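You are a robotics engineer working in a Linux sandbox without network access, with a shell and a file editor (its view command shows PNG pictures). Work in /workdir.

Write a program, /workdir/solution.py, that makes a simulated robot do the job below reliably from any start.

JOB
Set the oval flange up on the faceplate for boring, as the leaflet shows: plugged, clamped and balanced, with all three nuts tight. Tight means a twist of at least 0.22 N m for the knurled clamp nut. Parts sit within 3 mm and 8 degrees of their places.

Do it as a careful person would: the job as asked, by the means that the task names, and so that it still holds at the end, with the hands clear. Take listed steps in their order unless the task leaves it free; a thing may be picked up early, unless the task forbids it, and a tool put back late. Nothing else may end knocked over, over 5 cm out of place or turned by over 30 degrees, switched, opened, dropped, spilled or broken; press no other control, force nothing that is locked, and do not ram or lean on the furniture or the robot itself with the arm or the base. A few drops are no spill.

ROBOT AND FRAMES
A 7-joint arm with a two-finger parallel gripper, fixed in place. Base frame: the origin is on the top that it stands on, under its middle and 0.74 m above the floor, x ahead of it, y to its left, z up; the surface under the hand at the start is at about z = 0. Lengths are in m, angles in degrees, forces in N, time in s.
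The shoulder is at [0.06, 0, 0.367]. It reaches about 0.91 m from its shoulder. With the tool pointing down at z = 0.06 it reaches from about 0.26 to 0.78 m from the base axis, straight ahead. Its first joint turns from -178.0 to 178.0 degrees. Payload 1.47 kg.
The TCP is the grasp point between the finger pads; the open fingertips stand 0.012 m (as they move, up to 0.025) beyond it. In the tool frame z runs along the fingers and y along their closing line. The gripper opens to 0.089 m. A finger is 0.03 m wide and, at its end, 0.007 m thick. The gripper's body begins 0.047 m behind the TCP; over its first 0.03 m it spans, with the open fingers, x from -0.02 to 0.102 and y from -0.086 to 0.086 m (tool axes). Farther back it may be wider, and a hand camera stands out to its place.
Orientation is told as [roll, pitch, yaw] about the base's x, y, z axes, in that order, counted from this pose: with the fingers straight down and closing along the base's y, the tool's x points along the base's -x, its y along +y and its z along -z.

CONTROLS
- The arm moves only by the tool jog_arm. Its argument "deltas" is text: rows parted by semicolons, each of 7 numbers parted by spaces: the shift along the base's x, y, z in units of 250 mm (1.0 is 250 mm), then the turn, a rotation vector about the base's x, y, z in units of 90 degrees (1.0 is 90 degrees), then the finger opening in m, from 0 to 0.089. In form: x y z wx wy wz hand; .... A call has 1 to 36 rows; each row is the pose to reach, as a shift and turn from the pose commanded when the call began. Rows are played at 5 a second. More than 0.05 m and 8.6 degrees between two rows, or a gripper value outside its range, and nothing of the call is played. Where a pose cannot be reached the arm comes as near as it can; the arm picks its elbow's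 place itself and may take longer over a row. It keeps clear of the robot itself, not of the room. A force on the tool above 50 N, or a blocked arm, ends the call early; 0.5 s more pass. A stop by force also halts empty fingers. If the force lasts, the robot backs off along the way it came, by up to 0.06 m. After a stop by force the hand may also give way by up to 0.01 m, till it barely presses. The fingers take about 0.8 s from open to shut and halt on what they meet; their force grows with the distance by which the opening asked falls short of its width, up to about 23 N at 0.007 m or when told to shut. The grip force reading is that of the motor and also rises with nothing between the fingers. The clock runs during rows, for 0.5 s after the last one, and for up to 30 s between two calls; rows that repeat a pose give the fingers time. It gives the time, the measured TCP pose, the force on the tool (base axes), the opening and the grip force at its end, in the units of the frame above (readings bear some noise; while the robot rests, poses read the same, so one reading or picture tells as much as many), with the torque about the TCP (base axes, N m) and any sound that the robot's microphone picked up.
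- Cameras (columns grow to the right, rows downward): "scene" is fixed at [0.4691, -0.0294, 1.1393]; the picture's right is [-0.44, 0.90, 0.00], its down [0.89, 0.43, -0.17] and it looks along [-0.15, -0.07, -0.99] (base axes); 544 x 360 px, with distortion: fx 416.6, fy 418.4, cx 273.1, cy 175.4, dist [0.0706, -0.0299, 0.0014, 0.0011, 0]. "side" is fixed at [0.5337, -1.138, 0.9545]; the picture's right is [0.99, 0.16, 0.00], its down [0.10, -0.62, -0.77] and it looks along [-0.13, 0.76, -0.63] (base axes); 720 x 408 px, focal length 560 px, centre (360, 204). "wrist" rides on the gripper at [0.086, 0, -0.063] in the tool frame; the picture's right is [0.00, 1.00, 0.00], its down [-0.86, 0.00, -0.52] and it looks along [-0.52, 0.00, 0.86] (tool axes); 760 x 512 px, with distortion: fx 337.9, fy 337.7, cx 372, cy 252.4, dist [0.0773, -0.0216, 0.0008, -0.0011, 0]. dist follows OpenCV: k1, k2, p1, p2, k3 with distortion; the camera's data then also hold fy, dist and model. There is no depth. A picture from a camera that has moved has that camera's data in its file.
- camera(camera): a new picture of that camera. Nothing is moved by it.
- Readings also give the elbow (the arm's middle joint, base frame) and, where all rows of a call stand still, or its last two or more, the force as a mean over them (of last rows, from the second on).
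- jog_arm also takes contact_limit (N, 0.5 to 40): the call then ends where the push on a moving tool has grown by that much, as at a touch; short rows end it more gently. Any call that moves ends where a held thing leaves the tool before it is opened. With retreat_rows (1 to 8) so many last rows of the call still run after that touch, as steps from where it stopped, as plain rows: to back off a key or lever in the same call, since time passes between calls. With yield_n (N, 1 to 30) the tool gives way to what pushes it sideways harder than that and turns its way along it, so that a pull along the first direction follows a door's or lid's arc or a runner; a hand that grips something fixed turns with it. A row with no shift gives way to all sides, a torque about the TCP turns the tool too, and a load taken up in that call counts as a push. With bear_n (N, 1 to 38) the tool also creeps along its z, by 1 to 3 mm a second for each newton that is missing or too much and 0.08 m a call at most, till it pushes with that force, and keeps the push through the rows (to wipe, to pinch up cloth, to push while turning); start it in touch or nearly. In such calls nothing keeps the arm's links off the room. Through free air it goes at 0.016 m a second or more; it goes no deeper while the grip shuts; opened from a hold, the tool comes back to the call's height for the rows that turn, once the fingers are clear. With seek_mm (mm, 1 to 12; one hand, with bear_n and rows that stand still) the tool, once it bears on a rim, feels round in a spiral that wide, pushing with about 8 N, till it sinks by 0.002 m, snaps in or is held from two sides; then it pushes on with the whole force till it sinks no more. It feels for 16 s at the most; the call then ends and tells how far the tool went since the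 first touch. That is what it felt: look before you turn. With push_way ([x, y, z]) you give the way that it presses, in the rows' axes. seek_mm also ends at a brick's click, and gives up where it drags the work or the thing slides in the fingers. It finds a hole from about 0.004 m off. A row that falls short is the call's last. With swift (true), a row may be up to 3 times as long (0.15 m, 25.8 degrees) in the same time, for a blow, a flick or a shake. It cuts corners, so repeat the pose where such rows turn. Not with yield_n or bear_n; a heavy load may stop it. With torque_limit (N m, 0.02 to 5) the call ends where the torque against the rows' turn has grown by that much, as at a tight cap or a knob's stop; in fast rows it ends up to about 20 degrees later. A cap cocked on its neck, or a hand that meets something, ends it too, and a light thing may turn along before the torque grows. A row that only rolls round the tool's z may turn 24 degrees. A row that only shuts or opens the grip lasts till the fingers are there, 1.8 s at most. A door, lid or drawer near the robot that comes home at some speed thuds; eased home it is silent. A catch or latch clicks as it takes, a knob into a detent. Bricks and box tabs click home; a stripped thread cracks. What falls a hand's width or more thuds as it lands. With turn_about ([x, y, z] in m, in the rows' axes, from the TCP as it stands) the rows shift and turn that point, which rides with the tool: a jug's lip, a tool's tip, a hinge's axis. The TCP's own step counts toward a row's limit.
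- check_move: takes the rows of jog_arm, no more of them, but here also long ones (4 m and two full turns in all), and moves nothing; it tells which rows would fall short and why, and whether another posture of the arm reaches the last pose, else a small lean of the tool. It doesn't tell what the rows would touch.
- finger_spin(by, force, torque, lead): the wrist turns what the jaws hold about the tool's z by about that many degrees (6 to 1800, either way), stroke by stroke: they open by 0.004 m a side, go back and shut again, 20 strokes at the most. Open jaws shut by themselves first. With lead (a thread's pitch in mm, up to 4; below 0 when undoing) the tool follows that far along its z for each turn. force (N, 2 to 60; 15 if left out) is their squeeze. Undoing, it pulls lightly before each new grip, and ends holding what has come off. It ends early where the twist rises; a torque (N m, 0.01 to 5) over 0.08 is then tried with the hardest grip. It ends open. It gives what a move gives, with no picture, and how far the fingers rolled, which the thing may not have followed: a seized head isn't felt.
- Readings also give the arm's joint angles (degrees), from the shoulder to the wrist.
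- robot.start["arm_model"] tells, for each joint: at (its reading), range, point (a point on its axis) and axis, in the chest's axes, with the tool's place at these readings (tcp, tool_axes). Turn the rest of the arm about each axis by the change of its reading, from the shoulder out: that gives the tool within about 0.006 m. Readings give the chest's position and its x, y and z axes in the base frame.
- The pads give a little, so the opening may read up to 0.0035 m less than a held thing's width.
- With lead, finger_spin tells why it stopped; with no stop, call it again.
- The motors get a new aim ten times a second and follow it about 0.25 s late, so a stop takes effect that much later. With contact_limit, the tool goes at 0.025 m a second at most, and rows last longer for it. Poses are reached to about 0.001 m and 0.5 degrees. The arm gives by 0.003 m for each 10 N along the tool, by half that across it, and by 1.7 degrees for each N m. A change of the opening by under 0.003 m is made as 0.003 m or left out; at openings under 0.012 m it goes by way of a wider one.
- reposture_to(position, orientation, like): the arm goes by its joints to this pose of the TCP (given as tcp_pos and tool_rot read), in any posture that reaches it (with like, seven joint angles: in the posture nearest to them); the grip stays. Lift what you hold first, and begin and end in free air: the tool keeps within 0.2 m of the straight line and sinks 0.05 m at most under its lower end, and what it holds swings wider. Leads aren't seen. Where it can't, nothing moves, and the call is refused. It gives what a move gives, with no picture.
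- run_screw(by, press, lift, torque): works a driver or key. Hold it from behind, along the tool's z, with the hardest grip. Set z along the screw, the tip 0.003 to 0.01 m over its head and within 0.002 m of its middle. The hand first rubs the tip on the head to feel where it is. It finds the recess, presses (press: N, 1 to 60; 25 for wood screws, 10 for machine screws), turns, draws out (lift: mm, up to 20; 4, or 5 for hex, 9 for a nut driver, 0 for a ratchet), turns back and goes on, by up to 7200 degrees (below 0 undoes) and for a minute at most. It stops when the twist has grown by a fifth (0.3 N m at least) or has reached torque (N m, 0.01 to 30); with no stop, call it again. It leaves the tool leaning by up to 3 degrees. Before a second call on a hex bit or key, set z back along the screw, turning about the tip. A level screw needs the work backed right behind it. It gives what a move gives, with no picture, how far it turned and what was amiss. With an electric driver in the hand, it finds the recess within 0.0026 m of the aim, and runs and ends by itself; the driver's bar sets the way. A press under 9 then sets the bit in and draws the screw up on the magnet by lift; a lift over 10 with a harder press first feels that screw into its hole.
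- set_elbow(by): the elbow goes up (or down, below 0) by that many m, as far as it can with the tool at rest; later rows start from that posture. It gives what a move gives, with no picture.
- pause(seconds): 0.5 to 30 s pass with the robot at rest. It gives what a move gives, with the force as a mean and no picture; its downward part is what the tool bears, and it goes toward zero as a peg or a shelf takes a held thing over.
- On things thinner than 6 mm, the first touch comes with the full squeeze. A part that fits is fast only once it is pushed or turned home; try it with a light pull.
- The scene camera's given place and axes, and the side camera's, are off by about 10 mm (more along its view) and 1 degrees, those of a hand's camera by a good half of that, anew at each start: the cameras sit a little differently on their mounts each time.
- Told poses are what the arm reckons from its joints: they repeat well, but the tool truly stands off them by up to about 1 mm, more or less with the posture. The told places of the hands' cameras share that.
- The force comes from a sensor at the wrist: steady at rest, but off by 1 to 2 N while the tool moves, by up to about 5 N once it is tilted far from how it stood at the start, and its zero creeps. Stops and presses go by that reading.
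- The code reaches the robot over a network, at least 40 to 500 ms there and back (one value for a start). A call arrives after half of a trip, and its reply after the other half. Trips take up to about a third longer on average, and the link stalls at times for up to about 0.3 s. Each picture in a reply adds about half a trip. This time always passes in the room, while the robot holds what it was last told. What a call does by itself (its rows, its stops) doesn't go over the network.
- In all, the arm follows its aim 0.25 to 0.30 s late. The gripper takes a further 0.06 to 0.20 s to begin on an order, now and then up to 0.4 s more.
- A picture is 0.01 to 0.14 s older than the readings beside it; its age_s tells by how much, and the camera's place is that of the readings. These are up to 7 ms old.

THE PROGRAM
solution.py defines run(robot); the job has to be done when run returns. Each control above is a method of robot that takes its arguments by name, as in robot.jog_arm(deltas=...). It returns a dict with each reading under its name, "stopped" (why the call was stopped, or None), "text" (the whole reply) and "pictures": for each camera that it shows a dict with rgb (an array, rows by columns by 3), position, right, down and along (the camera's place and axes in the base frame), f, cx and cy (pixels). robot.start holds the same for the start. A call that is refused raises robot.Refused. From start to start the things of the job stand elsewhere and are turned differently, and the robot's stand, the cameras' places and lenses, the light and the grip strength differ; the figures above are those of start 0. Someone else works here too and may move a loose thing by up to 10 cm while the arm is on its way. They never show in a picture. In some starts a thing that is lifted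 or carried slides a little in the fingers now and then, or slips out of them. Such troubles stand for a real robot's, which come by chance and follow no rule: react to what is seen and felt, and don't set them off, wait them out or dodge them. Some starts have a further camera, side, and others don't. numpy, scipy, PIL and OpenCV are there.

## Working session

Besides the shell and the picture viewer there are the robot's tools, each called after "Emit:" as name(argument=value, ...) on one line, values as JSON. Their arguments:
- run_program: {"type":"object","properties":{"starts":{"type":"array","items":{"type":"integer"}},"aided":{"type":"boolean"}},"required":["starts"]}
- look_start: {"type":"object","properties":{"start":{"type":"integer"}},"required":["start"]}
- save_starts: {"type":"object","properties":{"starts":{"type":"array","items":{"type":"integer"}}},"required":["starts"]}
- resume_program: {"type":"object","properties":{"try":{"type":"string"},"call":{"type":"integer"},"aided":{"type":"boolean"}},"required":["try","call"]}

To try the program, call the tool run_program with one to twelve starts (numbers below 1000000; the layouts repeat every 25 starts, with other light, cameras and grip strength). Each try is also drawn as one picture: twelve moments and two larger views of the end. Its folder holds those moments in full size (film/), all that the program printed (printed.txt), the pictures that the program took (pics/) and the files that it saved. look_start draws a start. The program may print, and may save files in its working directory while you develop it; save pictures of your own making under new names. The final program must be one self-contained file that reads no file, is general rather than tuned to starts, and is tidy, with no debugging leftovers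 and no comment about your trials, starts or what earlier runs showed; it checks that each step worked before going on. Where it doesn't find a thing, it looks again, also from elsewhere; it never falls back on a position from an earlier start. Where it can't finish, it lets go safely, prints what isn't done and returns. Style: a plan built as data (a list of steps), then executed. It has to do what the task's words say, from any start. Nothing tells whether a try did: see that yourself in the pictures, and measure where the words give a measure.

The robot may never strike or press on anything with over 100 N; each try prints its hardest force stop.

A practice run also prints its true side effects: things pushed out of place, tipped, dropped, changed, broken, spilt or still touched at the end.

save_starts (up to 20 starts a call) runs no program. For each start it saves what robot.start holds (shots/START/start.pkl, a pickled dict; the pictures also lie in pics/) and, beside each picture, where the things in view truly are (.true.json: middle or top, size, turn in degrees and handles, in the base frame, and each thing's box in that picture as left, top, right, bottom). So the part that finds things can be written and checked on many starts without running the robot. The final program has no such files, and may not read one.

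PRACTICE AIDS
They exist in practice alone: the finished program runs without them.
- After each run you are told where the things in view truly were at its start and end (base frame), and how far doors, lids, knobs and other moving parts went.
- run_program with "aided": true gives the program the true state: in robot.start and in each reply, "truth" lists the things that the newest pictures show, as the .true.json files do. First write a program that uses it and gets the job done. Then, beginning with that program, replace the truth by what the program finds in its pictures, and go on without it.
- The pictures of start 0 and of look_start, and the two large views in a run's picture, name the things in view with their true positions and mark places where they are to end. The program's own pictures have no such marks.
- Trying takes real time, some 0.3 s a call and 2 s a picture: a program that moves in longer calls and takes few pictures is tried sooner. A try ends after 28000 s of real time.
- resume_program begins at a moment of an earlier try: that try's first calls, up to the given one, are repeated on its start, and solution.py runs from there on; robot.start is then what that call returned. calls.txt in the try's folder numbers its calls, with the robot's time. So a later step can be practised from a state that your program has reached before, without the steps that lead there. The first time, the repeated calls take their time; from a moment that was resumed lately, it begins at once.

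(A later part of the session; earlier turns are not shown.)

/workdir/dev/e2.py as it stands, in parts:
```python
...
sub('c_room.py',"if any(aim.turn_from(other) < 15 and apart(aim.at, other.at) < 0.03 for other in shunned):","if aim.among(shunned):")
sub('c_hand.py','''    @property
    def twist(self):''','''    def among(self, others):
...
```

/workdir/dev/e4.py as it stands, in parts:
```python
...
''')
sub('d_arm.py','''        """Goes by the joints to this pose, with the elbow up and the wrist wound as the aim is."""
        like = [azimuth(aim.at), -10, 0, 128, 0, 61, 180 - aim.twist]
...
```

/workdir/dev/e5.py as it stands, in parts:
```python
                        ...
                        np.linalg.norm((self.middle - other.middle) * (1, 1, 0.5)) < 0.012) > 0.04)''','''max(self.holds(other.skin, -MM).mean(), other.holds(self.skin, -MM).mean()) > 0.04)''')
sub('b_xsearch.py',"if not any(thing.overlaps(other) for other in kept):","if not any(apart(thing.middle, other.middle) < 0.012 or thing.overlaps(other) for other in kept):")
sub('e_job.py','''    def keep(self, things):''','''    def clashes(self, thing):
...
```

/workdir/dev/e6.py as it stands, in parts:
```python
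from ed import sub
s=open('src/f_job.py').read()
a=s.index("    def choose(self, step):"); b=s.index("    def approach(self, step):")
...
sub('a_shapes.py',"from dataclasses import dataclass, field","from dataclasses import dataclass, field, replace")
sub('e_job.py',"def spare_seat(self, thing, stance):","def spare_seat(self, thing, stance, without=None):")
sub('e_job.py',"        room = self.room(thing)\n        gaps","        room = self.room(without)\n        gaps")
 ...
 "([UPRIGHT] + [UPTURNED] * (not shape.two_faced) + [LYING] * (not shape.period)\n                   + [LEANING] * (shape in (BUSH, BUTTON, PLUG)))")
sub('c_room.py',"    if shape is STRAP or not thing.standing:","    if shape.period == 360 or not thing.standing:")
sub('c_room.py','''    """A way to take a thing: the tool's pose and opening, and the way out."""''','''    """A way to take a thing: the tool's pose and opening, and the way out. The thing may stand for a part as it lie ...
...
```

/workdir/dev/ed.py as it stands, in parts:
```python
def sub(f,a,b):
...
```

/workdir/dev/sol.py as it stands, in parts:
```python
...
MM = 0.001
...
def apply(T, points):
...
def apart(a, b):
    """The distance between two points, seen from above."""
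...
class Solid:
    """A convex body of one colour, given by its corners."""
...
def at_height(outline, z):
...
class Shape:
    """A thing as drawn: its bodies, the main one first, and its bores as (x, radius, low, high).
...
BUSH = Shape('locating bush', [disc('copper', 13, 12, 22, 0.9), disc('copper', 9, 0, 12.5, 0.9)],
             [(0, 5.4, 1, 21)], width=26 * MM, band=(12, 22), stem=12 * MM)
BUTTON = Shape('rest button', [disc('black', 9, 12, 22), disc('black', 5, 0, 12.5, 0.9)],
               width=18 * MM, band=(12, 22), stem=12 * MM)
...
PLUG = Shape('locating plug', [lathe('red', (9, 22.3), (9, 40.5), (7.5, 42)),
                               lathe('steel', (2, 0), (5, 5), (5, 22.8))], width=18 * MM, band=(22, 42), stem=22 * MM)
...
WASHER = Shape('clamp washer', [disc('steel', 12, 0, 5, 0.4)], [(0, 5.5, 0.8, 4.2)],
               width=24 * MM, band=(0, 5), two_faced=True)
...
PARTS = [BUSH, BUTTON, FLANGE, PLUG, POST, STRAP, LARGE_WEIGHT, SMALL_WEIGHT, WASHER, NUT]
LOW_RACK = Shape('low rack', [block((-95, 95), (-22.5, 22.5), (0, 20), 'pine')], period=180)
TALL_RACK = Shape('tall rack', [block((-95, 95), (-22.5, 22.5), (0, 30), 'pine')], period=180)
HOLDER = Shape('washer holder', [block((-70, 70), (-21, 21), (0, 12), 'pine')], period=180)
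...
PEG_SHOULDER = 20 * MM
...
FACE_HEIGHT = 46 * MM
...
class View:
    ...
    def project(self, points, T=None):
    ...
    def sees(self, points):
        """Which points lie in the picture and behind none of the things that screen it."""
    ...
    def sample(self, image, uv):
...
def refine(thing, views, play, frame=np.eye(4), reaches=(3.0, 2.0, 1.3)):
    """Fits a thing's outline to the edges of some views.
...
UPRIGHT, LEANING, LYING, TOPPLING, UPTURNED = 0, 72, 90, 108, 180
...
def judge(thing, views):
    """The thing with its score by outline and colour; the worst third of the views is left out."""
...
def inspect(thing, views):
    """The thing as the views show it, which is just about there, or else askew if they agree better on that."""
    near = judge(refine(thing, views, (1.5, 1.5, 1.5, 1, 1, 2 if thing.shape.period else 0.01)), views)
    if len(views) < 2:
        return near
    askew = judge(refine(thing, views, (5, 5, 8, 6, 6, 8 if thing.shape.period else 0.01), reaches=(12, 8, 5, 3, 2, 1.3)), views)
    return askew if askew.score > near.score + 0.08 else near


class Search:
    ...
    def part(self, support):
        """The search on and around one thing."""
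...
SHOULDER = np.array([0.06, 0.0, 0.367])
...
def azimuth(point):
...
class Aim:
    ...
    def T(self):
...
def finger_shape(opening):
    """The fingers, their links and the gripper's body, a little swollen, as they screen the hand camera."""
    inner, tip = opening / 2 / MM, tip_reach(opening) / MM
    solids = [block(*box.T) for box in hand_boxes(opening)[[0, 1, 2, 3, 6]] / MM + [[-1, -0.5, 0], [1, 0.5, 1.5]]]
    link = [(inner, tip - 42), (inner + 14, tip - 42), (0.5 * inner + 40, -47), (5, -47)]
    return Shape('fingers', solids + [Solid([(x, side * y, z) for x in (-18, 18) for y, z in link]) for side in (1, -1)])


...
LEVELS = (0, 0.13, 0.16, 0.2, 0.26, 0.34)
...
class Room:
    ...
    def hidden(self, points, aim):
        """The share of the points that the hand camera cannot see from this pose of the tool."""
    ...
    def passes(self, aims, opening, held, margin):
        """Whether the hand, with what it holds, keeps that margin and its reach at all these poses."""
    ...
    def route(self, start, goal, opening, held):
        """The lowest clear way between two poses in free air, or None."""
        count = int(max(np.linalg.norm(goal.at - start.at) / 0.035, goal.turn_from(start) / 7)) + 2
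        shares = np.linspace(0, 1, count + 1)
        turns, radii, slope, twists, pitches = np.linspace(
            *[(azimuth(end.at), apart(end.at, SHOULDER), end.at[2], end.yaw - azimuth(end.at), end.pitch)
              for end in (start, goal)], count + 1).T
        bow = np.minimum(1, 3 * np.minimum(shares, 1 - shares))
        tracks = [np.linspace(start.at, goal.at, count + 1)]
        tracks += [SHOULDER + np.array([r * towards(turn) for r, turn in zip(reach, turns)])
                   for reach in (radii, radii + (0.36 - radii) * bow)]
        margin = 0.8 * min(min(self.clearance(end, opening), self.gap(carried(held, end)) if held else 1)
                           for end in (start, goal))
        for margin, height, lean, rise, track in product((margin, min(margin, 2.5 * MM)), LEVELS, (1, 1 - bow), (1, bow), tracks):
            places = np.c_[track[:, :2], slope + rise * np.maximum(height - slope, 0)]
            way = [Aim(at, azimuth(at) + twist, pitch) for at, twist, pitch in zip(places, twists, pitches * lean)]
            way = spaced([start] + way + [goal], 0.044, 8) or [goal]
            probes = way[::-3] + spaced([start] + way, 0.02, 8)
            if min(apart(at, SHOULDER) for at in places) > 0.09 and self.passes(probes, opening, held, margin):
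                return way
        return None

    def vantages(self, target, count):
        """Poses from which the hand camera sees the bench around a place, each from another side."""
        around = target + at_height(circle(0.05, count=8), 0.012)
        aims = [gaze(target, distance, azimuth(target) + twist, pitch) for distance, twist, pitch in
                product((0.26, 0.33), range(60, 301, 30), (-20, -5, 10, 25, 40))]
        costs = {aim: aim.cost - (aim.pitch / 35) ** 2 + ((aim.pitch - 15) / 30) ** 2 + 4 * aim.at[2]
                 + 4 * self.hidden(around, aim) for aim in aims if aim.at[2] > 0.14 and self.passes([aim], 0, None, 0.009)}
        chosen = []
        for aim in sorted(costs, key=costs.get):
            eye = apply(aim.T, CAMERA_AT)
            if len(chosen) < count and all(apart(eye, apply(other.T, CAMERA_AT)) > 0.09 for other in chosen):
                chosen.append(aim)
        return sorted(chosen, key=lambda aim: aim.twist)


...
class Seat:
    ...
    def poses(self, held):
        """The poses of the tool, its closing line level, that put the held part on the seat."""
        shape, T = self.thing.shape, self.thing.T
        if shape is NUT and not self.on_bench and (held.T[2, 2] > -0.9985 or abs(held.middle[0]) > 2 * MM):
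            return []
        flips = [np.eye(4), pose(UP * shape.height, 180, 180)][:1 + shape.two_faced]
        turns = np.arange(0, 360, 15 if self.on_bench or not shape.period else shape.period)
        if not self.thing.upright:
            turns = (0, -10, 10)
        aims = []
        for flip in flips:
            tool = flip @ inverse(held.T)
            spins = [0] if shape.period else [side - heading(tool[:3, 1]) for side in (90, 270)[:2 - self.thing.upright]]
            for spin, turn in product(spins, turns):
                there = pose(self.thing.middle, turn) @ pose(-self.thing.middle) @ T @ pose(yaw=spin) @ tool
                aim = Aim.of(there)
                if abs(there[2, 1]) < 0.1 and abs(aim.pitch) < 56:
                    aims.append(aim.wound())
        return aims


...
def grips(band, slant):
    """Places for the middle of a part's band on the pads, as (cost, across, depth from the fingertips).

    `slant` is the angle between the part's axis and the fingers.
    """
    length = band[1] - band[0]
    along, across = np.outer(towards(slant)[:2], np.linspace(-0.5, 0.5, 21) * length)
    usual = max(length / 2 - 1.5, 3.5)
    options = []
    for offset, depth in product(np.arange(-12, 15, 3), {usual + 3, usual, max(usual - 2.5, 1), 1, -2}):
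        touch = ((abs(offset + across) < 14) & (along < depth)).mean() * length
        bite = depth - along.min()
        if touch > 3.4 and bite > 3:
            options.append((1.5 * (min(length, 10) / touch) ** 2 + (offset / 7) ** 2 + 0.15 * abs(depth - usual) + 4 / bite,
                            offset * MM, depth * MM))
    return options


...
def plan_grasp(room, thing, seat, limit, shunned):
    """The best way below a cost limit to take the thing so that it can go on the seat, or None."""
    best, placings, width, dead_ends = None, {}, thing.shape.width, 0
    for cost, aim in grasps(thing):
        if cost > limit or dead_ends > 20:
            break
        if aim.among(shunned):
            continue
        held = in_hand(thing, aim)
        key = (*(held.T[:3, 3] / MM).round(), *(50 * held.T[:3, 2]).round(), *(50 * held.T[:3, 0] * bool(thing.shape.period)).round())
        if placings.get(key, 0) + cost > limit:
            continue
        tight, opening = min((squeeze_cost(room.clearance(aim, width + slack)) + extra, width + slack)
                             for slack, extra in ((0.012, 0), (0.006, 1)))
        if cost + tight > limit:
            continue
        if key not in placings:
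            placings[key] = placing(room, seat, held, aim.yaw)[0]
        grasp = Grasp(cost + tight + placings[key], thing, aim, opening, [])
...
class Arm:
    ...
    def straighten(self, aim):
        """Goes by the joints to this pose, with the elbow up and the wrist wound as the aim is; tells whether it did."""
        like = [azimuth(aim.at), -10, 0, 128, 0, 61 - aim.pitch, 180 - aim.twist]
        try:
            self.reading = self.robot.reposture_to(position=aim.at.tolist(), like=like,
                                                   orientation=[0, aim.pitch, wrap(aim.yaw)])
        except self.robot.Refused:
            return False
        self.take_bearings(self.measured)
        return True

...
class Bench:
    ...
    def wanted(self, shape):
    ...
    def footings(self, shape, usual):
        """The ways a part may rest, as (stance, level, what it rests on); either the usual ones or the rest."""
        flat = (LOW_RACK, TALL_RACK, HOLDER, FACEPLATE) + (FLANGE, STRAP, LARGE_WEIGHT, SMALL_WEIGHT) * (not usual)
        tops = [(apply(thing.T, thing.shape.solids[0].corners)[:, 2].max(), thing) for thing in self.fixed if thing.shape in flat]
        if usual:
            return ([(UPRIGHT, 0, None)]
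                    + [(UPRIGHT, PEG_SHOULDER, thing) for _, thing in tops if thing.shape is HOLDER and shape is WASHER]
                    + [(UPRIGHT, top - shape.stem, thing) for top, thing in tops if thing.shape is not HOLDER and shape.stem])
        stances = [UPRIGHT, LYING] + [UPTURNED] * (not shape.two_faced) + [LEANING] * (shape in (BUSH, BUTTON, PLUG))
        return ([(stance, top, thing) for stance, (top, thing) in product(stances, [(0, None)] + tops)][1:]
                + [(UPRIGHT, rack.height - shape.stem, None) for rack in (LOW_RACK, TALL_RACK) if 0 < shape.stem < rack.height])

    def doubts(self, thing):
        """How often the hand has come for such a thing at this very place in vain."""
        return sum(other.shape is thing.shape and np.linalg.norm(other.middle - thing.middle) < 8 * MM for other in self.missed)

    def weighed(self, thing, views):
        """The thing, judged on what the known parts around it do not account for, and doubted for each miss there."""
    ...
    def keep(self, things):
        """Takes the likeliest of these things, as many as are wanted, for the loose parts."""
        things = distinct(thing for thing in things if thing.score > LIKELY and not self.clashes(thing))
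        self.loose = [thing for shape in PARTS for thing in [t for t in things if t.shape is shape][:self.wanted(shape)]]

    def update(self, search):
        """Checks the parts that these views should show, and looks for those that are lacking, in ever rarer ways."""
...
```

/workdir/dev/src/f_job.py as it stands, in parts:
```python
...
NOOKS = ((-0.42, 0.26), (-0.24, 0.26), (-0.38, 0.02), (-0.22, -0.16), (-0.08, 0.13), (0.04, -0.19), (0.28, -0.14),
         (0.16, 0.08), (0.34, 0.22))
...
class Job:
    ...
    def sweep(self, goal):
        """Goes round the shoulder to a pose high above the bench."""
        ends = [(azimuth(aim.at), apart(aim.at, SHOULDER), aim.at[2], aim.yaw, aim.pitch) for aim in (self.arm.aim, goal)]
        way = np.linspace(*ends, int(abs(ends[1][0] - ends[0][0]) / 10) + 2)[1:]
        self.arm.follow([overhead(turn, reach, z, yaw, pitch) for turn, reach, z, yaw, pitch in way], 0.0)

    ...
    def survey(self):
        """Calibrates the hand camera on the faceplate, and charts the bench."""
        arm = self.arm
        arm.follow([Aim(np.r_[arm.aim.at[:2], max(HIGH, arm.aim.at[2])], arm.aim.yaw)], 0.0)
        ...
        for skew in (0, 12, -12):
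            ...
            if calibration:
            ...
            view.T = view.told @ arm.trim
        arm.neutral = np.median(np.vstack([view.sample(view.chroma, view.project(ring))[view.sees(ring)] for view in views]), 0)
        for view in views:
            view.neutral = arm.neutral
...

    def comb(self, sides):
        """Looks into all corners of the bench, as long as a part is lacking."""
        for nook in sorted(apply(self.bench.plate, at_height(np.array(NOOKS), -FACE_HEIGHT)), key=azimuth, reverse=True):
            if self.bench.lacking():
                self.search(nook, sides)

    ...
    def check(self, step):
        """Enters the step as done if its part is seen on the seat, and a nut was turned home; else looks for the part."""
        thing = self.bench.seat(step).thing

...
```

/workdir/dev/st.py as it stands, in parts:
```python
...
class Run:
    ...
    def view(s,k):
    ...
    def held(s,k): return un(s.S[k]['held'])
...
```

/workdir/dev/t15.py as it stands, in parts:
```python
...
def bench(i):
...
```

```bash
cd /workdir/dev; python - <<'E'
from ed import sub
sub('b_xsearch.py', '''    askew = judge(refine(thing, views, (5, 5, 8, 6, 6, 8 if thing.shape.period else 0.01), reaches=(12, 8, 5, 3, 2, 1.3)), views)
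''', '''    play = (5, 5, 8, 6, 6, 8 if thing.shape.period else 0.01)
    askew = judge(refine(thing, views, play, reaches=(12, 8, 5, 3, 2, 1.3)), views)
''')
sub('c_hand.py', '''    return Shape('fingers', solids + [Solid([(x, side * y, z) for x in (-18, 18) for y, z in link]) for side in (1, -1)])
''', '''    solids += [Solid([(x, side * y, z) for x in (-18, 18) for y, z in link]) for side in (1, -1)]
    return Shape('fingers', solids)
''')
sub('c_room.py', '''        for margin, height, lean, rise, track in product((margin, min(margin, 2.5 * MM)), LEVELS, (1, 1 - bow), (1, bow), tracks):
''', '''        margins = (margin, min(margin, 2.5 * MM))
        for margin, height, lean, rise, track in product(margins, LEVELS, (1, 1 - bow), (1, bow), tracks):
''')
sub('c_room.py', '''                 + 4 * self.hidden(around, aim) for aim in aims if aim.at[2] > 0.14 and self.passes([aim], 0, None, 0.009)}
''', '''                 + 4 * self.hidden(around, aim)
                 for aim in aims if aim.at[2] > 0.14 and self.passes([aim], 0, None, 0.009)}
''')
sub('c_room.py', '''        turns = np.arange(0, 360, 15 if self.on_bench or not shape.period else shape.period)
        if not self.thing.upright:
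            turns = (0, -10, 10)
''', '''        turns, sides = np.arange(0, 360, 15 if self.on_bench or not shape.period else shape.period), (90,)
        if not self.thing.upright:
            turns, sides = (0, -10, 10), (90, 270)
''')
sub('c_room.py', "for side in (90, 270)[:2 - self.thing.upright]]", "for side in sides]")
sub('c_room.py', '''            options.append((1.5 * (min(length, 10) / touch) ** 2 + (offset / 7) ** 2 + 0.15 * abs(depth - usual) + 4 / bite,
                            offset * MM, depth * MM))
''', '''            cost = 1.5 * (min(length, 10) / touch) ** 2 + (offset / 7) ** 2 + 0.15 * abs(depth - usual) + 4 / bite
            options.append((cost, offset * MM, depth * MM))
''')
sub('c_room.py', '''        key = (*(held.T[:3, 3] / MM).round(), *(50 * held.T[:3, 2]).round(), *(50 * held.T[:3, 0] * bool(thing.shape.period)).round())
''', '''        key = tuple(np.r_[held.T[:3, 3] / MM, 50 * held.T[:3, 2], 50 * held.T[:3, 0] * bool(thing.shape.period)].round())
''')
sub('c_room.py', '''        key = tuple(np.r_[held.T[:3, 3] / MM, 50 * held.T[:3, 2], 50 * held.T[:3, 0] * bool(thing.shape.period)].round())
''', '''        along, _, axis, at = held.T[:3].T
        key = tuple(np.r_[at / MM, 50 * axis, 50 * along * bool(thing.shape.period)].round())
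''')
sub('d_arm.py', '''"""Goes by the joints to this pose, with the elbow up and the wrist wound as the aim is; tells whether it did."""''',
    '''"""Goes by the joints to this pose, elbow up and the wrist wound as the aim is; tells whether it did."""''')
sub('e_job.py', '''        tops = [(apply(thing.T, thing.shape.solids[0].corners)[:, 2].max(), thing) for thing in self.fixed if thing.shape in flat]
        if usual:
            return ([(UPRIGHT, 0, None)]
                    + [(UPRIGHT, PEG_SHOULDER, thing) for _, thing in tops if thing.shape is HOLDER and shape is WASHER]
                    + [(UPRIGHT, top - shape.stem, thing) for top, thing in tops if thing.shape is not HOLDER and shape.stem])
        stances = [UPRIGHT, LYING] + [UPTURNED] * (not shape.two_faced) + [LEANING] * (shape in (BUSH, BUTTON, PLUG))
        return ([(stance, top, thing) for stance, (top, thing) in product(stances, [(0, None)] + tops)][1:]
                + [(UPRIGHT, rack.height - shape.stem, None) for rack in (LOW_RACK, TALL_RACK) if 0 < shape.stem < rack.height])
''', '''        tops = [(apply(thing.T, thing.shape.solids[0].corners)[:, 2].max(), thing)
                for thing in self.fixed if thing.shape in flat]
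        if usual:
            pegs = [(PEG_SHOULDER, thing) for _, thing in tops if thing.shape is HOLDER and shape is WASHER]
            holes = [(top - shape.stem, thing) for top, thing in tops if thing.shape is not HOLDER and shape.stem]
            return [(UPRIGHT, level, thing) for level, thing in [(0, None)] + pegs + holes]
        stances = [UPRIGHT, LYING] + [UPTURNED] * (not shape.two_faced) + [LEANING] * (shape in (BUSH, BUTTON, PLUG))
        unseen_racks = [rack for rack in (LOW_RACK, TALL_RACK) if 0 < shape.stem < rack.height]
        return ([(stance, top, thing) for stance, (top, thing) in product(stances, [(0, None)] + tops)][1:]
                + [(UPRIGHT, rack.height - shape.stem, None) for rack in unseen_racks])
''')
sub('e_job.py', '''        return sum(other.shape is thing.shape and np.linalg.norm(other.middle - thing.middle) < 8 * MM for other in self.missed)
''', '''        return sum(other.shape is thing.shape and np.linalg.norm(other.middle - thing.middle) < 8 * MM
                   for other in self.missed)
''')
sub('e_job.py', '''        self.loose = [thing for shape in PARTS for thing in [t for t in things if t.shape is shape][:self.wanted(shape)]]
''', '''        self.loose = [thing for shape in PARTS
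                      for thing in [other for other in things if other.shape is shape][:self.wanted(shape)]]
''')
sub('f_job.py', '''        ends = [(azimuth(aim.at), apart(aim.at, SHOULDER), aim.at[2], aim.yaw, aim.pitch) for aim in (self.arm.aim, goal)]
''', '''        ends = [(azimuth(aim.at), apart(aim.at, SHOULDER), aim.at[2], aim.yaw, aim.pitch)
                for aim in (self.arm.aim, goal)]
''')
sub('f_job.py', '''        arm.neutral = np.median(np.vstack([view.sample(view.chroma, view.project(ring))[view.sees(ring)] for view in views]), 0)
''', '''        greys = [view.sample(view.chroma, view.project(ring))[view.sees(ring)] for view in views]
        arm.neutral = np.median(np.vstack(greys), 0)
''')
sub('f_job.py', '''        for nook in sorted(apply(self.bench.plate, at_height(np.array(NOOKS), -FACE_HEIGHT)), key=azimuth, reverse=True):
''', '''        nooks = apply(self.bench.plate, at_height(np.array(NOOKS), -FACE_HEIGHT))
        for nook in sorted(nooks, key=azimuth, reverse=True):
''')
sub('f_job.py', '''"""Enters the step as done if its part is seen on the seat, and a nut was turned home; else looks for the part."""''',
 '''"""Enters the step as done if its part is seen on the seat, a nut turned home; else looks for the part."""''')
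E
./build.sh; awk 'length>120 {print FILENAME": "FNR": "length}' src/*.py | tr '\n' ' '; python -m pyflakes sol.py 2>&1 | head; python t15.py 0 7 2>&1 | cut -c1-200 | tail -4; python t13.py 32 | cut -c1-200; ./build.sh dbg.py wrap.py; cp sol.py sol_031.py
```

```text
python3.13: No module named pyflakes
0 t19 bus 3 p0|bus 4 p0|but 4 p0|but 4 p0|fla 2 p-10|plu 2 p-10|plu 2 p-10|pos 1 p0|pos 2 p0|str 4 p0|str 3 p0|wei 2 p0|wei 2 p0|was 4 p10|was 3 p0|was 4 p0|nut 2 p0|nut 2 p0|nut 2 p0
7 t16 bus 4 p0|bus 3 p0|but 4 p0|but 4 p0|fla 1 p0|plu 1 p0|plu 1 p0|pos 1 p0|pos>B 2 p0|pos 12 p-45|str 4 p0|str 4 p0|wei 2 p0|wei 4 p10|was 3 p10|was 3 p10|was 4 p0|nut 2 p0|nut 2 p0|nut 2 p0
32 t 22 [('low ', 0.9), ('tall', 0.88), ('wash', 0.78)] 19 868 bush 87 87 | butt 88 86 | flan 84 | plug 79 76 | post 72 70 | clam 93 92 | weig 96 | weig 96 | wash 86 85 84 | nut 94 93 88 missed []
rss 396
```

Emit:
run_program(starts=[149,219,245,296,322,373,400,426])

```text
start 149: the program ran to its end; ended at 1231 s after 355 calls; force stops 0; side effects: none; picture: runs/031_start149/film.png
truly, at the start (base frame, m): oval flange middle [0.335, 0.124, 0.014], turned -61.0 degrees; locating bush middle [0.233, -0.1, 0.011], turned 170.0 degrees; rest button middle [0.219, -0.176, 0.011], turned -8.0 degrees; red locating plug middle [0.378, 0.399, 0.021], turned -25.0 degrees; heel post middle [0.316, 0.26, 0.021], turned -110.0 degrees; blue strap clamp middle [0.195, 0.281, 0.005], turned 126.0 degrees; locating bush middle [0.285, 0.064, 0.011], turned -60.0 degrees; rest button middle [0.41, 0.309, 0.011], turned 40.0 degrees; red locating plug middle [0.199, 0.384, 0.021], turned 118.0 degrees; heel post middle [0.237, 0.19, 0.01], turned 135.0 degrees; blue strap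 clamp middle [0.059, 0.304, 0.005], turned 126.0 degrees; large balance weight middle [0.543, -0.074, 0.007], turned 71.0 degrees; small balance weight middle [0.552, -0.407, 0.007], turned 28.0 degrees; thick clamp washer middle [0.48, -0.223, 0.023], turned -43.0 degrees; thick clamp washer middle [0.515, -0.256, 0.023], turned -43.0 degrees; thick clamp washer middle [0.55, -0.289, 0.023], turned -43.0 degrees
truly, at the end (base frame, m): oval flange middle [0.4, -0.082, 0.07], turned -45.0 degrees; locating bush middle [0.371, -0.053, 0.045], turned 166.0 degrees; rest button middle [0.388, -0.093, 0.045], turned 70.0 degrees; red locating plug middle [0.428, -0.11, 0.067], turned -156.0 degrees; heel post middle [0.452, -0.029, 0.055], turned -116.0 degrees; blue strap clamp middle [0.436, -0.045, 0.073], turned -45.0 degrees; locating bush middle [0.428, -0.109, 0.045], turned -60.0 degrees; rest button middle [0.411, -0.069, 0.045], turned 30.0 degrees; red locating plug middle [0.372, -0.053, 0.067], turned 17.0 degrees; heel post middle [0.347, -0.133, 0.055], turned 101.0 degrees; blue strap clamp middle [0.364, -0.117, 0.073], turned 134.0 degrees; large balance weight middle [0.321, -0.002, 0.053], turned 65.0 degrees; small balance weight middle [0.32, -0.002, 0.067], turned 23.0 degrees; thick clamp washer middle [0.369, -0.112, 0.081], turned 31.0 degrees; thick clamp washer middle [0.32, -0.003, 0.076], turned -43.0 degrees; thick clamp washer middle [0.431, -0.05, 0.08], turned 31.0 degrees
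first clamp nut: the clamp nut has left the fingers
second clamp nut: the clamp nut does not lie as it seemed to
The flange is set up, and all three nuts are tight.

start 219: the program ran to its end; ended at 1307 s after 404 calls; force stops 0; side effects: none; picture: runs/031_start219/film.png
truly, at the start (base frame, m): oval flange middle [0.244, 0.32, 0.014], turned -145.0 degrees; locating bush middle [0.353, 0.257, 0.011], turned 143.0 degrees; rest button middle [0.152, -0.026, 0.011], turned 74.0 degrees; red locating plug middle [0.074, 0.41, 0.021], turned 141.0 degrees; heel post middle [0.308, 0.427, 0.031], turned -134.0 degrees; blue strap clamp middle [0.296, 0.456, 0.005], turned -138.0 degrees; locating bush middle [0.237, 0.506, 0.011], turned 59.0 degrees; rest button middle [0.268, 0.192, 0.011], turned -21.0 degrees; red locating plug middle [0.409, 0.194, 0.021], turned 53.0 degrees; heel post middle [0.315, 0.231, 0.021], turned 64.0 degrees; blue strap clamp middle [0.195, 0.396, 0.005], turned -95.0 degrees; large balance weight middle [0.259, -0.132, 0.007], turned 160.0 degrees; small balance weight middle [0.512, 0.072, 0.007], turned -45.0 degrees; thick clamp washer middle [0.426, -0.154, 0.023], turned -14.0 degrees; thick clamp washer middle [0.473, -0.165, 0.023], turned -14.0 degrees; thick clamp washer middle [0.519, -0.177, 0.023], turned -14.0 degrees
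truly, at the end (base frame, m): oval flange middle [0.365, 0.024, 0.07], turned 135.0 degrees; locating bush middle [0.336, 0.053, 0.045], turned 148.0 degrees; rest button middle [0.376, 0.037, 0.045], turned 145.0 degrees; red locating plug middle [0.393, -0.004, 0.067], turned 20.0 degrees; heel post middle [0.312, -0.027, 0.055], turned -134.0 degrees; blue strap clamp middle [0.328, -0.011, 0.073], turned 134.0 degrees; locating bush middle [0.393, -0.004, 0.045], turned 51.0 degrees; rest button middle [0.353, 0.013, 0.045], turned 14.0 degrees; red locating plug middle [0.336, 0.053, 0.067], turned -7.0 degrees; heel post middle [0.417, 0.077, 0.055], turned 69.0 degrees; blue strap clamp middle [0.4, 0.06, 0.073], turned -46.0 degrees; large balance weight middle [0.285, 0.103, 0.053], turned -155.0 degrees; small balance weight middle [0.285, 0.104, 0.067], turned -40.0 degrees; thick clamp washer middle [0.333, -0.006, 0.081], turned 51.0 degrees; thick clamp washer middle [0.396, 0.055, 0.081], turned 49.0 degrees; thick clamp washer middle [0.285, 0.104, 0.076], turned -10.0 degrees
first rest button: the fingers missed the rest button
second heel post: the heel post does not lie as it seemed to
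The flange is set up, and all three nuts are tight.

start 245: the program ran to its end; ended at 1244 s after 363 calls; force stops 0; side effects: none; picture: runs/031_start245/film.png
truly, at the start (base frame, m): oval flange middle [0.433, 0.056, 0.014], turned -32.0 degrees; locating bush middle [0.232, 0.244, 0.011], turned 140.0 degrees; rest button middle [0.358, -0.081, 0.011], turned 57.0 degrees; red locating plug middle [0.542, -0.027, 0.021], turned -50.0 degrees; heel post middle [0.313, -0.221, 0.021], turned -37.0 degrees; blue strap clamp middle [0.358, 0.242, 0.005], turned -9.0 degrees; locating bush middle [0.324, 0.174, 0.011], turned -15.0 degrees; rest button middle [0.289, -0.181, 0.011], turned 118.0 degrees; red locating plug middle [0.404, 0.171, 0.021], turned 15.0 degrees; heel post middle [0.476, -0.282, 0.021], turned 25.0 degrees; blue strap clamp middle [0.257, 0.235, 0.005], turned -43.0 degrees; large balance weight middle [0.795, -0.281, 0.007], turned 91.0 degrees; small balance weight middle [0.606, -0.482, 0.007], turned -139.0 degrees; thick clamp washer middle [0.579, -0.269, 0.023], turned -62.0 degrees; thick clamp washer middle [0.602, -0.311, 0.023], turned -62.0 degrees; thick clamp washer middle [0.625, -0.353, 0.023], turned -62.0 degrees
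truly, at the end (base frame, m): oval flange middle [0.506, -0.187, 0.07], turned -45.0 degrees; locating bush middle [0.477, -0.159, 0.045], turned 135.0 degrees; rest button middle [0.494, -0.199, 0.045], turned 108.0 degrees; red locating plug middle [0.478, -0.159, 0.067], turned -80.0 degrees; heel post middle [0.453, -0.239, 0.055], turned 33.0 degrees; blue strap clamp middle [0.542, -0.152, 0.073], turned -46.0 degrees; locating bush middle [0.534, -0.215, 0.045], turned -15.0 degrees; rest button middle [0.518, -0.175, 0.045], turned -172.0 degrees; red locating plug middle [0.535, -0.215, 0.067], turned -45.0 degrees; heel post middle [0.558, -0.135, 0.055], turned 130.0 degrees; blue strap clamp middle [0.47, -0.223, 0.073], turned 135.0 degrees; large balance weight middle [0.426, -0.109, 0.053], turned 9.0 degrees; small balance weight middle [0.426, -0.109, 0.067], turned -145.0 degrees; thick clamp washer middle [0.474, -0.218, 0.081], turned 11.0 degrees; thick clamp washer middle [0.426, -0.107, 0.076], turned -64.0 degrees; thick clamp washer middle [0.537, -0.157, 0.081], turned 8.0 degrees
large weight: the large balance weight has left the fingers
The flange is set up, and all three nuts are tight.

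start 296: the program ran to its end; ended at 1533 s after 367 calls; force stops 0; side effects: none; picture: runs/031_start296/film.png
truly, at the start (base frame, m): oval flange middle [0.43, 0.088, 0.014], turned -40.0 degrees; locating bush middle [0.406, 0.196, 0.011], turned -99.0 degrees; rest button middle [0.508, -0.013, 0.011], turned -144.0 degrees; red locating plug middle [0.426, 0.295, 0.021], turned -122.0 degrees; heel post middle [0.304, 0.181, 0.021], turned -112.0 degrees; blue strap clamp middle [0.337, 0.189, 0.005], turned 141.0 degrees; locating bush middle [0.375, -0.034, 0.011], turned 111.0 degrees; rest button middle [0.359, -0.115, 0.011], turned 7.0 degrees; red locating plug middle [0.337, 0.12, 0.009], turned -42.0 degrees; heel post middle [0.327, -0.03, 0.01], turned -30.0 degrees; blue strap clamp middle [0.209, 0.217, 0.005], turned -108.0 degrees; large balance weight middle [0.612, -0.117, 0.007], turned -162.0 degrees; small balance weight middle [0.397, -0.427, 0.007], turned -114.0 degrees; thick clamp washer middle [0.662, -0.274, 0.023], turned -51.0 degrees; thick clamp washer middle [0.693, -0.311, 0.023], turned -51.0 degrees; thick clamp washer middle [0.723, -0.348, 0.023], turned -51.0 degrees
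truly, at the end (base frame, m): oval flange middle [0.506, -0.187, 0.07], turned -45.0 degrees; locating bush middle [0.534, -0.215, 0.045], turned -99.0 degrees; rest button middle [0.518, -0.175, 0.045], turned -114.0 degrees; red locating plug middle [0.478, -0.159, 0.067], turned 167.0 degrees; heel post middle [0.558, -0.135, 0.055], turned -122.0 degrees; blue strap clamp middle [0.542, -0.151, 0.073], turned -46.0 degrees; locating bush middle [0.478, -0.159, 0.045], turned 106.0 degrees; rest button middle [0.494, -0.199, 0.045], turned 73.0 degrees; red locating plug middle [0.534, -0.215, 0.067], turned -39.0 degrees; heel post middle [0.453, -0.239, 0.055], turned 131.0 degrees; blue strap clamp middle [0.47, -0.223, 0.073], turned 134.0 degrees; large balance weight middle [0.426, -0.108, 0.053], turned -162.0 degrees; small balance weight middle [0.426, -0.108, 0.067], turned -111.0 degrees; thick clamp washer middle [0.475, -0.218, 0.081], turned 11.0 degrees; thick clamp washer middle [0.537, -0.156, 0.081], turned 19.0 degrees; thick clamp washer middle [0.426, -0.109, 0.076], turned -53.0 degrees
second rest button: the rest button is not where it was
The flange is set up, and all three nuts are tight.

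start 322: the program ran to its end; ended at 1228 s after 356 calls; force stops 0; side effects: none; picture: runs/031_start322/film.png
truly, at the start (base frame, m): oval flange middle [0.328, 0.153, 0.014], turned 149.0 degrees; locating bush middle [0.229, 0.225, 0.011], turned -151.0 degrees; rest button middle [0.408, 0.299, 0.011], turned 113.0 degrees; red locating plug middle [0.21, 0.371, 0.021], turned 96.0 degrees; heel post middle [0.274, 0.257, 0.021], turned 62.0 degrees; blue strap clamp middle [0.445, 0.034, 0.005], turned 48.0 degrees; locating bush middle [0.119, 0.329, 0.011], turned 129.0 degrees; rest button middle [0.377, 0.03, 0.011], turned -153.0 degrees; red locating plug middle [0.224, -0.213, 0.021], turned 90.0 degrees; heel post middle [0.171, 0.233, 0.021], turned -35.0 degrees; blue strap clamp middle [0.311, 0.398, 0.005], turned 146.0 degrees; large balance weight middle [0.551, -0.367, 0.007], turned 106.0 degrees; small balance weight middle [0.573, -0.057, 0.007], turned 141.0 degrees; thick clamp washer middle [0.594, -0.218, 0.023], turned -44.0 degrees; thick clamp washer middle [0.629, -0.251, 0.023], turned -44.0 degrees; thick clamp washer middle [0.663, -0.284, 0.023], turned -44.0 degrees
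truly, at the end (base frame, m): oval flange middle [0.435, -0.116, 0.07], turned 135.0 degrees; locating bush middle [0.407, -0.088, 0.045], turned -157.0 degrees; red locating plug middle [0.407, -0.088, 0.067], turned -4.0 degrees; heel post middle [0.488, -0.064, 0.055], turned 57.0 degrees; blue strap clamp middle [0.4, -0.152, 0.073], turned 135.0 degrees; locating bush middle [0.464, -0.145, 0.045], turned 108.0 degrees; rest button middle [0.423, -0.128, 0.045], turned 151.0 degrees; red locating plug middle [0.463, -0.145, 0.067], turned 95.0 degrees; heel post middle [0.383, -0.169, 0.055], turned -60.0 degrees; blue strap clamp middle [0.472, -0.081, 0.073], turned -46.0 degrees; large balance weight middle [0.356, -0.037, 0.053], turned 101.0 degrees; small balance weight middle [0.356, -0.037, 0.067], turned 136.0 degrees; thick clamp washer middle [0.355, -0.037, 0.076], turned -38.0 degrees; thick clamp washer middle [0.404, -0.148, 0.081], turned 21.0 degrees; thick clamp washer middle [0.466, -0.086, 0.08], turned 29.0 degrees; knurled clamp nut middle [0.356, -0.037, 0.088], turned -42.0 degrees
second strap: the strap clamp cannot be gripped as it lies
The flange is set up, and all three nuts are tight.

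start 373: the program ran to its end; ended at 1135 s after 321 calls; force stops 0; side effects: none; picture: runs/031_start373/film.png
truly, at the start (base frame, m): oval flange middle [0.351, 0.208, 0.014], turned -23.0 degrees; locating bush middle [0.155, 0.431, 0.011], turned 50.0 degrees; rest button middle [0.281, -0.038, 0.011], turned 42.0 degrees; red locating plug middle [0.191, 0.364, 0.021], turned -26.0 degrees; heel post middle [0.344, 0.35, 0.021], turned 97.0 degrees; blue strap clamp middle [0.282, 0.406, 0.005], turned -34.0 degrees; locating bush middle [0.205, -0.061, 0.011], turned 39.0 degrees; rest button middle [0.446, 0.153, 0.011], turned 157.0 degrees; red locating plug middle [0.307, 0.057, 0.021], turned 21.0 degrees; heel post middle [0.244, -0.097, 0.021], turned -107.0 degrees; blue strap clamp middle [0.115, 0.321, 0.005], turned 58.0 degrees; large balance weight middle [0.638, -0.105, 0.007], turned -81.0 degrees; small balance weight middle [0.74, -0.192, 0.007], turned -150.0 degrees; thick clamp washer middle [0.536, -0.124, 0.023], turned -41.0 degrees; thick clamp washer middle [0.572, -0.155, 0.023], turned -41.0 degrees; thick clamp washer middle [0.608, -0.187, 0.023], turned -41.0 degrees
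truly, at the end (base frame, m): oval flange middle [0.435, -0.046, 0.07], turned -45.0 degrees; locating bush middle [0.407, -0.018, 0.045], turned 45.0 degrees; rest button middle [0.423, -0.058, 0.045], turned 79.0 degrees; red locating plug middle [0.463, -0.074, 0.067], turned -126.0 degrees; heel post middle [0.487, 0.006, 0.055], turned 91.0 degrees; blue strap clamp middle [0.471, -0.01, 0.073], turned -45.0 degrees; locating bush middle [0.463, -0.074, 0.045], turned 45.0 degrees; rest button middle [0.447, -0.034, 0.045], turned 168.0 degrees; red locating plug middle [0.407, -0.018, 0.067], turned 15.0 degrees; heel post middle [0.382, -0.098, 0.055], turned -32.0 degrees; blue strap clamp middle [0.399, -0.081, 0.073], turned 135.0 degrees; large balance weight middle [0.355, 0.033, 0.053], turned -86.0 degrees; small balance weight middle [0.356, 0.034, 0.067], turned 154.0 degrees; thick clamp washer middle [0.466, -0.015, 0.081], turned 13.0 degrees; thick clamp washer middle [0.404, -0.077, 0.081], turned 24.0 degrees; thick clamp washer middle [0.356, 0.034, 0.076], turned -36.0 degrees
first strap: the strap clamp has left the fingers
The flange is set up, and all three nuts are tight.

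start 400: the program ran to its end; ended at 1168 s after 404 calls; force stops 0; side effects: none; picture: runs/031_start400/film.png
truly, at the start (base frame, m): oval flange middle [0.416, 0.078, 0.014], turned -138.0 degrees; locating bush middle [0.159, 0.264, 0.011], turned -63.0 degrees; rest button middle [0.342, -0.206, 0.011], turned 26.0 degrees; red locating plug middle [0.27, -0.052, 0.021], turned -75.0 degrees; heel post middle [0.222, 0.242, 0.021], turned -21.0 degrees; blue strap clamp middle [0.289, 0.219, 0.005], turned 118.0 degrees; locating bush middle [0.336, 0.187, 0.011], turned 144.0 degrees; rest button middle [0.294, 0.144, 0.011], turned 160.0 degrees; red locating plug middle [0.254, -0.125, 0.021], turned 146.0 degrees; heel post middle [0.346, 0.274, 0.021], turned 38.0 degrees; blue strap clamp middle [0.256, 0.371, 0.005], turned 121.0 degrees; large balance weight middle [0.688, -0.21, 0.007], turned -70.0 degrees; small balance weight middle [0.545, -0.341, 0.007], turned 9.0 degrees; thick clamp washer middle [0.585, -0.246, 0.023], turned -46.0 degrees; thick clamp washer middle [0.619, -0.28, 0.023], turned -46.0 degrees; thick clamp washer middle [0.652, -0.315, 0.023], turned -46.0 degrees
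truly, at the end (base frame, m): oval flange middle [0.435, -0.116, 0.07], turned 135.0 degrees; locating bush middle [0.463, -0.145, 0.045], turned -73.0 degrees; rest button middle [0.423, -0.129, 0.045], turned 3.0 degrees; red locating plug middle [0.463, -0.145, 0.067], turned -95.0 degrees; heel post middle [0.383, -0.169, 0.055], turned -36.0 degrees; blue strap clamp middle [0.399, -0.152, 0.073], turned 135.0 degrees; locating bush middle [0.407, -0.088, 0.045], turned 144.0 degrees; rest button middle [0.447, -0.104, 0.045], turned 159.0 degrees; red locating plug middle [0.407, -0.088, 0.067], turned 145.0 degrees; heel post middle [0.487, -0.064, 0.055], turned 27.0 degrees; blue strap clamp middle [0.471, -0.08, 0.073], turned -45.0 degrees; large balance weight middle [0.356, -0.037, 0.053], turned -66.0 degrees; small balance weight middle [0.356, -0.038, 0.067], turned 5.0 degrees; thick clamp washer middle [0.467, -0.085, 0.081], turned 28.0 degrees; thick clamp washer middle [0.355, -0.037, 0.076], turned -45.0 degrees; thick clamp washer middle [0.404, -0.148, 0.081], turned 28.0 degrees
first rest button: the rest button has left the fingers
second rest button: the rest button has left the fingers
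second rest button: the rest button does not lie as it seemed to
The flange is set up, and all three nuts are tight.

start 426: the program ran to its end; ended at 1653 s after 475 calls; force stops 0; side effects: none; picture: runs/031_start426/film.png
truly, at the start (base frame, m): oval flange middle [0.417, -0.04, 0.014], turned 43.0 degrees; locating bush middle [0.482, 0.316, 0.011], turned 124.0 degrees; rest button middle [0.576, 0.034, 0.011], turned 25.0 degrees; red locating plug middle [0.517, 0.0, 0.021], turned 103.0 degrees; heel post middle [0.518, 0.055, 0.021], turned 36.0 degrees; blue strap clamp middle [0.395, 0.19, 0.005], turned -172.0 degrees; locating bush middle [0.266, -0.073, 0.011], turned 101.0 degrees; rest button middle [0.597, -0.213, 0.011], turned 118.0 degrees; red locating plug middle [0.353, -0.207, 0.021], turned -41.0 degrees; heel post middle [0.465, 0.181, 0.021], turned -152.0 degrees; blue strap clamp middle [0.277, 0.29, 0.005], turned -168.0 degrees; large balance weight middle [0.694, -0.155, 0.007], turned -54.0 degrees; small balance weight middle [0.476, -0.455, 0.007], turned -104.0 degrees; thick clamp washer middle [0.646, -0.295, 0.023], turned -35.0 degrees; thick clamp washer middle [0.685, -0.323, 0.023], turned -35.0 degrees; thick clamp washer middle [0.724, -0.351, 0.023], turned -35.0 degrees
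truly, at the end (base frame, m): oval flange middle [0.541, -0.151, 0.07], turned -44.0 degrees; locating bush middle [0.513, -0.123, 0.045], turned 115.0 degrees; rest button middle [0.529, -0.164, 0.045], turned -124.0 degrees; red locating plug middle [0.569, -0.18, 0.067], turned 14.0 degrees; heel post middle [0.594, -0.1, 0.055], turned 56.0 degrees; blue strap clamp middle [0.578, -0.116, 0.073], turned -46.0 degrees; locating bush middle [0.569, -0.18, 0.045], turned 106.0 degrees; rest button middle [0.553, -0.14, 0.045], turned -157.0 degrees; red locating plug middle [0.513, -0.124, 0.067], turned -47.0 degrees; heel post middle [0.489, -0.204, 0.055], turned -157.0 degrees; blue strap clamp middle [0.505, -0.187, 0.073], turned 134.0 degrees; large balance weight middle [0.462, -0.073, 0.053], turned -59.0 degrees; small balance weight middle [0.462, -0.072, 0.067], turned -100.0 degrees; thick clamp washer middle [0.462, -0.073, 0.076], turned -38.0 degrees; thick clamp washer middle [0.573, -0.121, 0.081], turned 37.0 degrees; thick clamp washer middle [0.51, -0.182, 0.081], turned 36.0 degrees
first rest button: the rest button has left the fingers
second rest button: the rest button does not lie as it seemed to
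second rest button: the rest button does not lie as it seemed to
second clamp nut: the clamp nut has left the fingers
The flange is set up, and all three nuts are tight.
```

```bash
cd /workdir/runs; cat > ../dev/tw.sh <<'E'
#!/bin/bash
cd /workdir/runs; for d in $1_*; do [ -f $d/log.txt ] && echo "$d: $(grep ' fin ' $d/log.txt | sed -E 's/.*fingers rolled: ([0-9.-]+).*strokes: ([0-9]+)(.*)/\1 \3/; s/\.0 / /; s/ \| stops so far.*//; s/ *\| stopped: it turns too hard, or the strokes slip, at about ([0-9.]+) N m.*/S\1;/; s/ *\| stopped: the twist at the wrist rose.*/R;/' | cut -c1-30 | tr '\n' ' ' | tr -s ' ') $(grep '^END' $d/log.txt | cut -d' ' -f2-7)"; done
E
chmod +x ../dev/tw.sh; ../dev/tw.sh 031; cd ../dev; grep -n '^!' ../runs/031_start219/log.txt ../runs/031_start426/log.txt | cut -d/ -f3- | cut -c1-130
```

```text
031_start149: 960 940 648 182R; 1060 900 260S0.32; 1010 910 568R;  real 2068.40 cpu 76.99 rss 404
031_start219: 1000 900 568S0.27; 210S0.32; 1010 910 363R; 1030 900 320S0.32;  real 2104.55 cpu 86.52 rss 403
031_start245: 1100 900 419 314R; 1080 900 470 560R; 1070 900 389S0.31;  real 2202.83 cpu 60.56 rss 400
031_start296: 1020 900 388S0.25; 159S0.25; 1030 900 260S0.28; 800 363S0.27; 1010 900 296S0.24; 770 608 302S0.27;  real 2903.38 cpu 74.09 rss 400
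031_start322: 1100 890 495 770 182S0.30; 1070 900 208S0.30; 1010 900 551S0.29;  real 1989.36 cpu 59.01 rss 400
031_start373: 1070 900 254R; 1030 900 260S0.33; 1000 900 285S0.31;  real 1768.77 cpu 58.87 rss 388
031_start400: 1030 900 260R; 1050 900 244S0.31; 1040 900 388S0.30;  real 1761.37 cpu 82.08 rss 400
031_start426: 1080 900 594S0.31; 1070 900 455 104R; 1070 890 419 402R;  real 2495.57 cpu 78.07 rss 400
031_start219/log.txt:86:! fetch first rest button Trouble the fingers missed the rest button
031_start219/log.txt:319:! fetch second heel post Trouble the heel post does not lie as it seemed to
031_start426/log.txt:88:! line_up seat Trouble the rest button has left the fingers
031_start426/log.txt:142:! fetch second rest button Trouble the rest button does not lie as it seemed to
031_start426/log.txt:189:! fetch second rest button Trouble the rest button does not lie as it seemed to
031_start426/log.txt:623:! fetch second clamp nut Trouble the clamp nut has left the fingers
```

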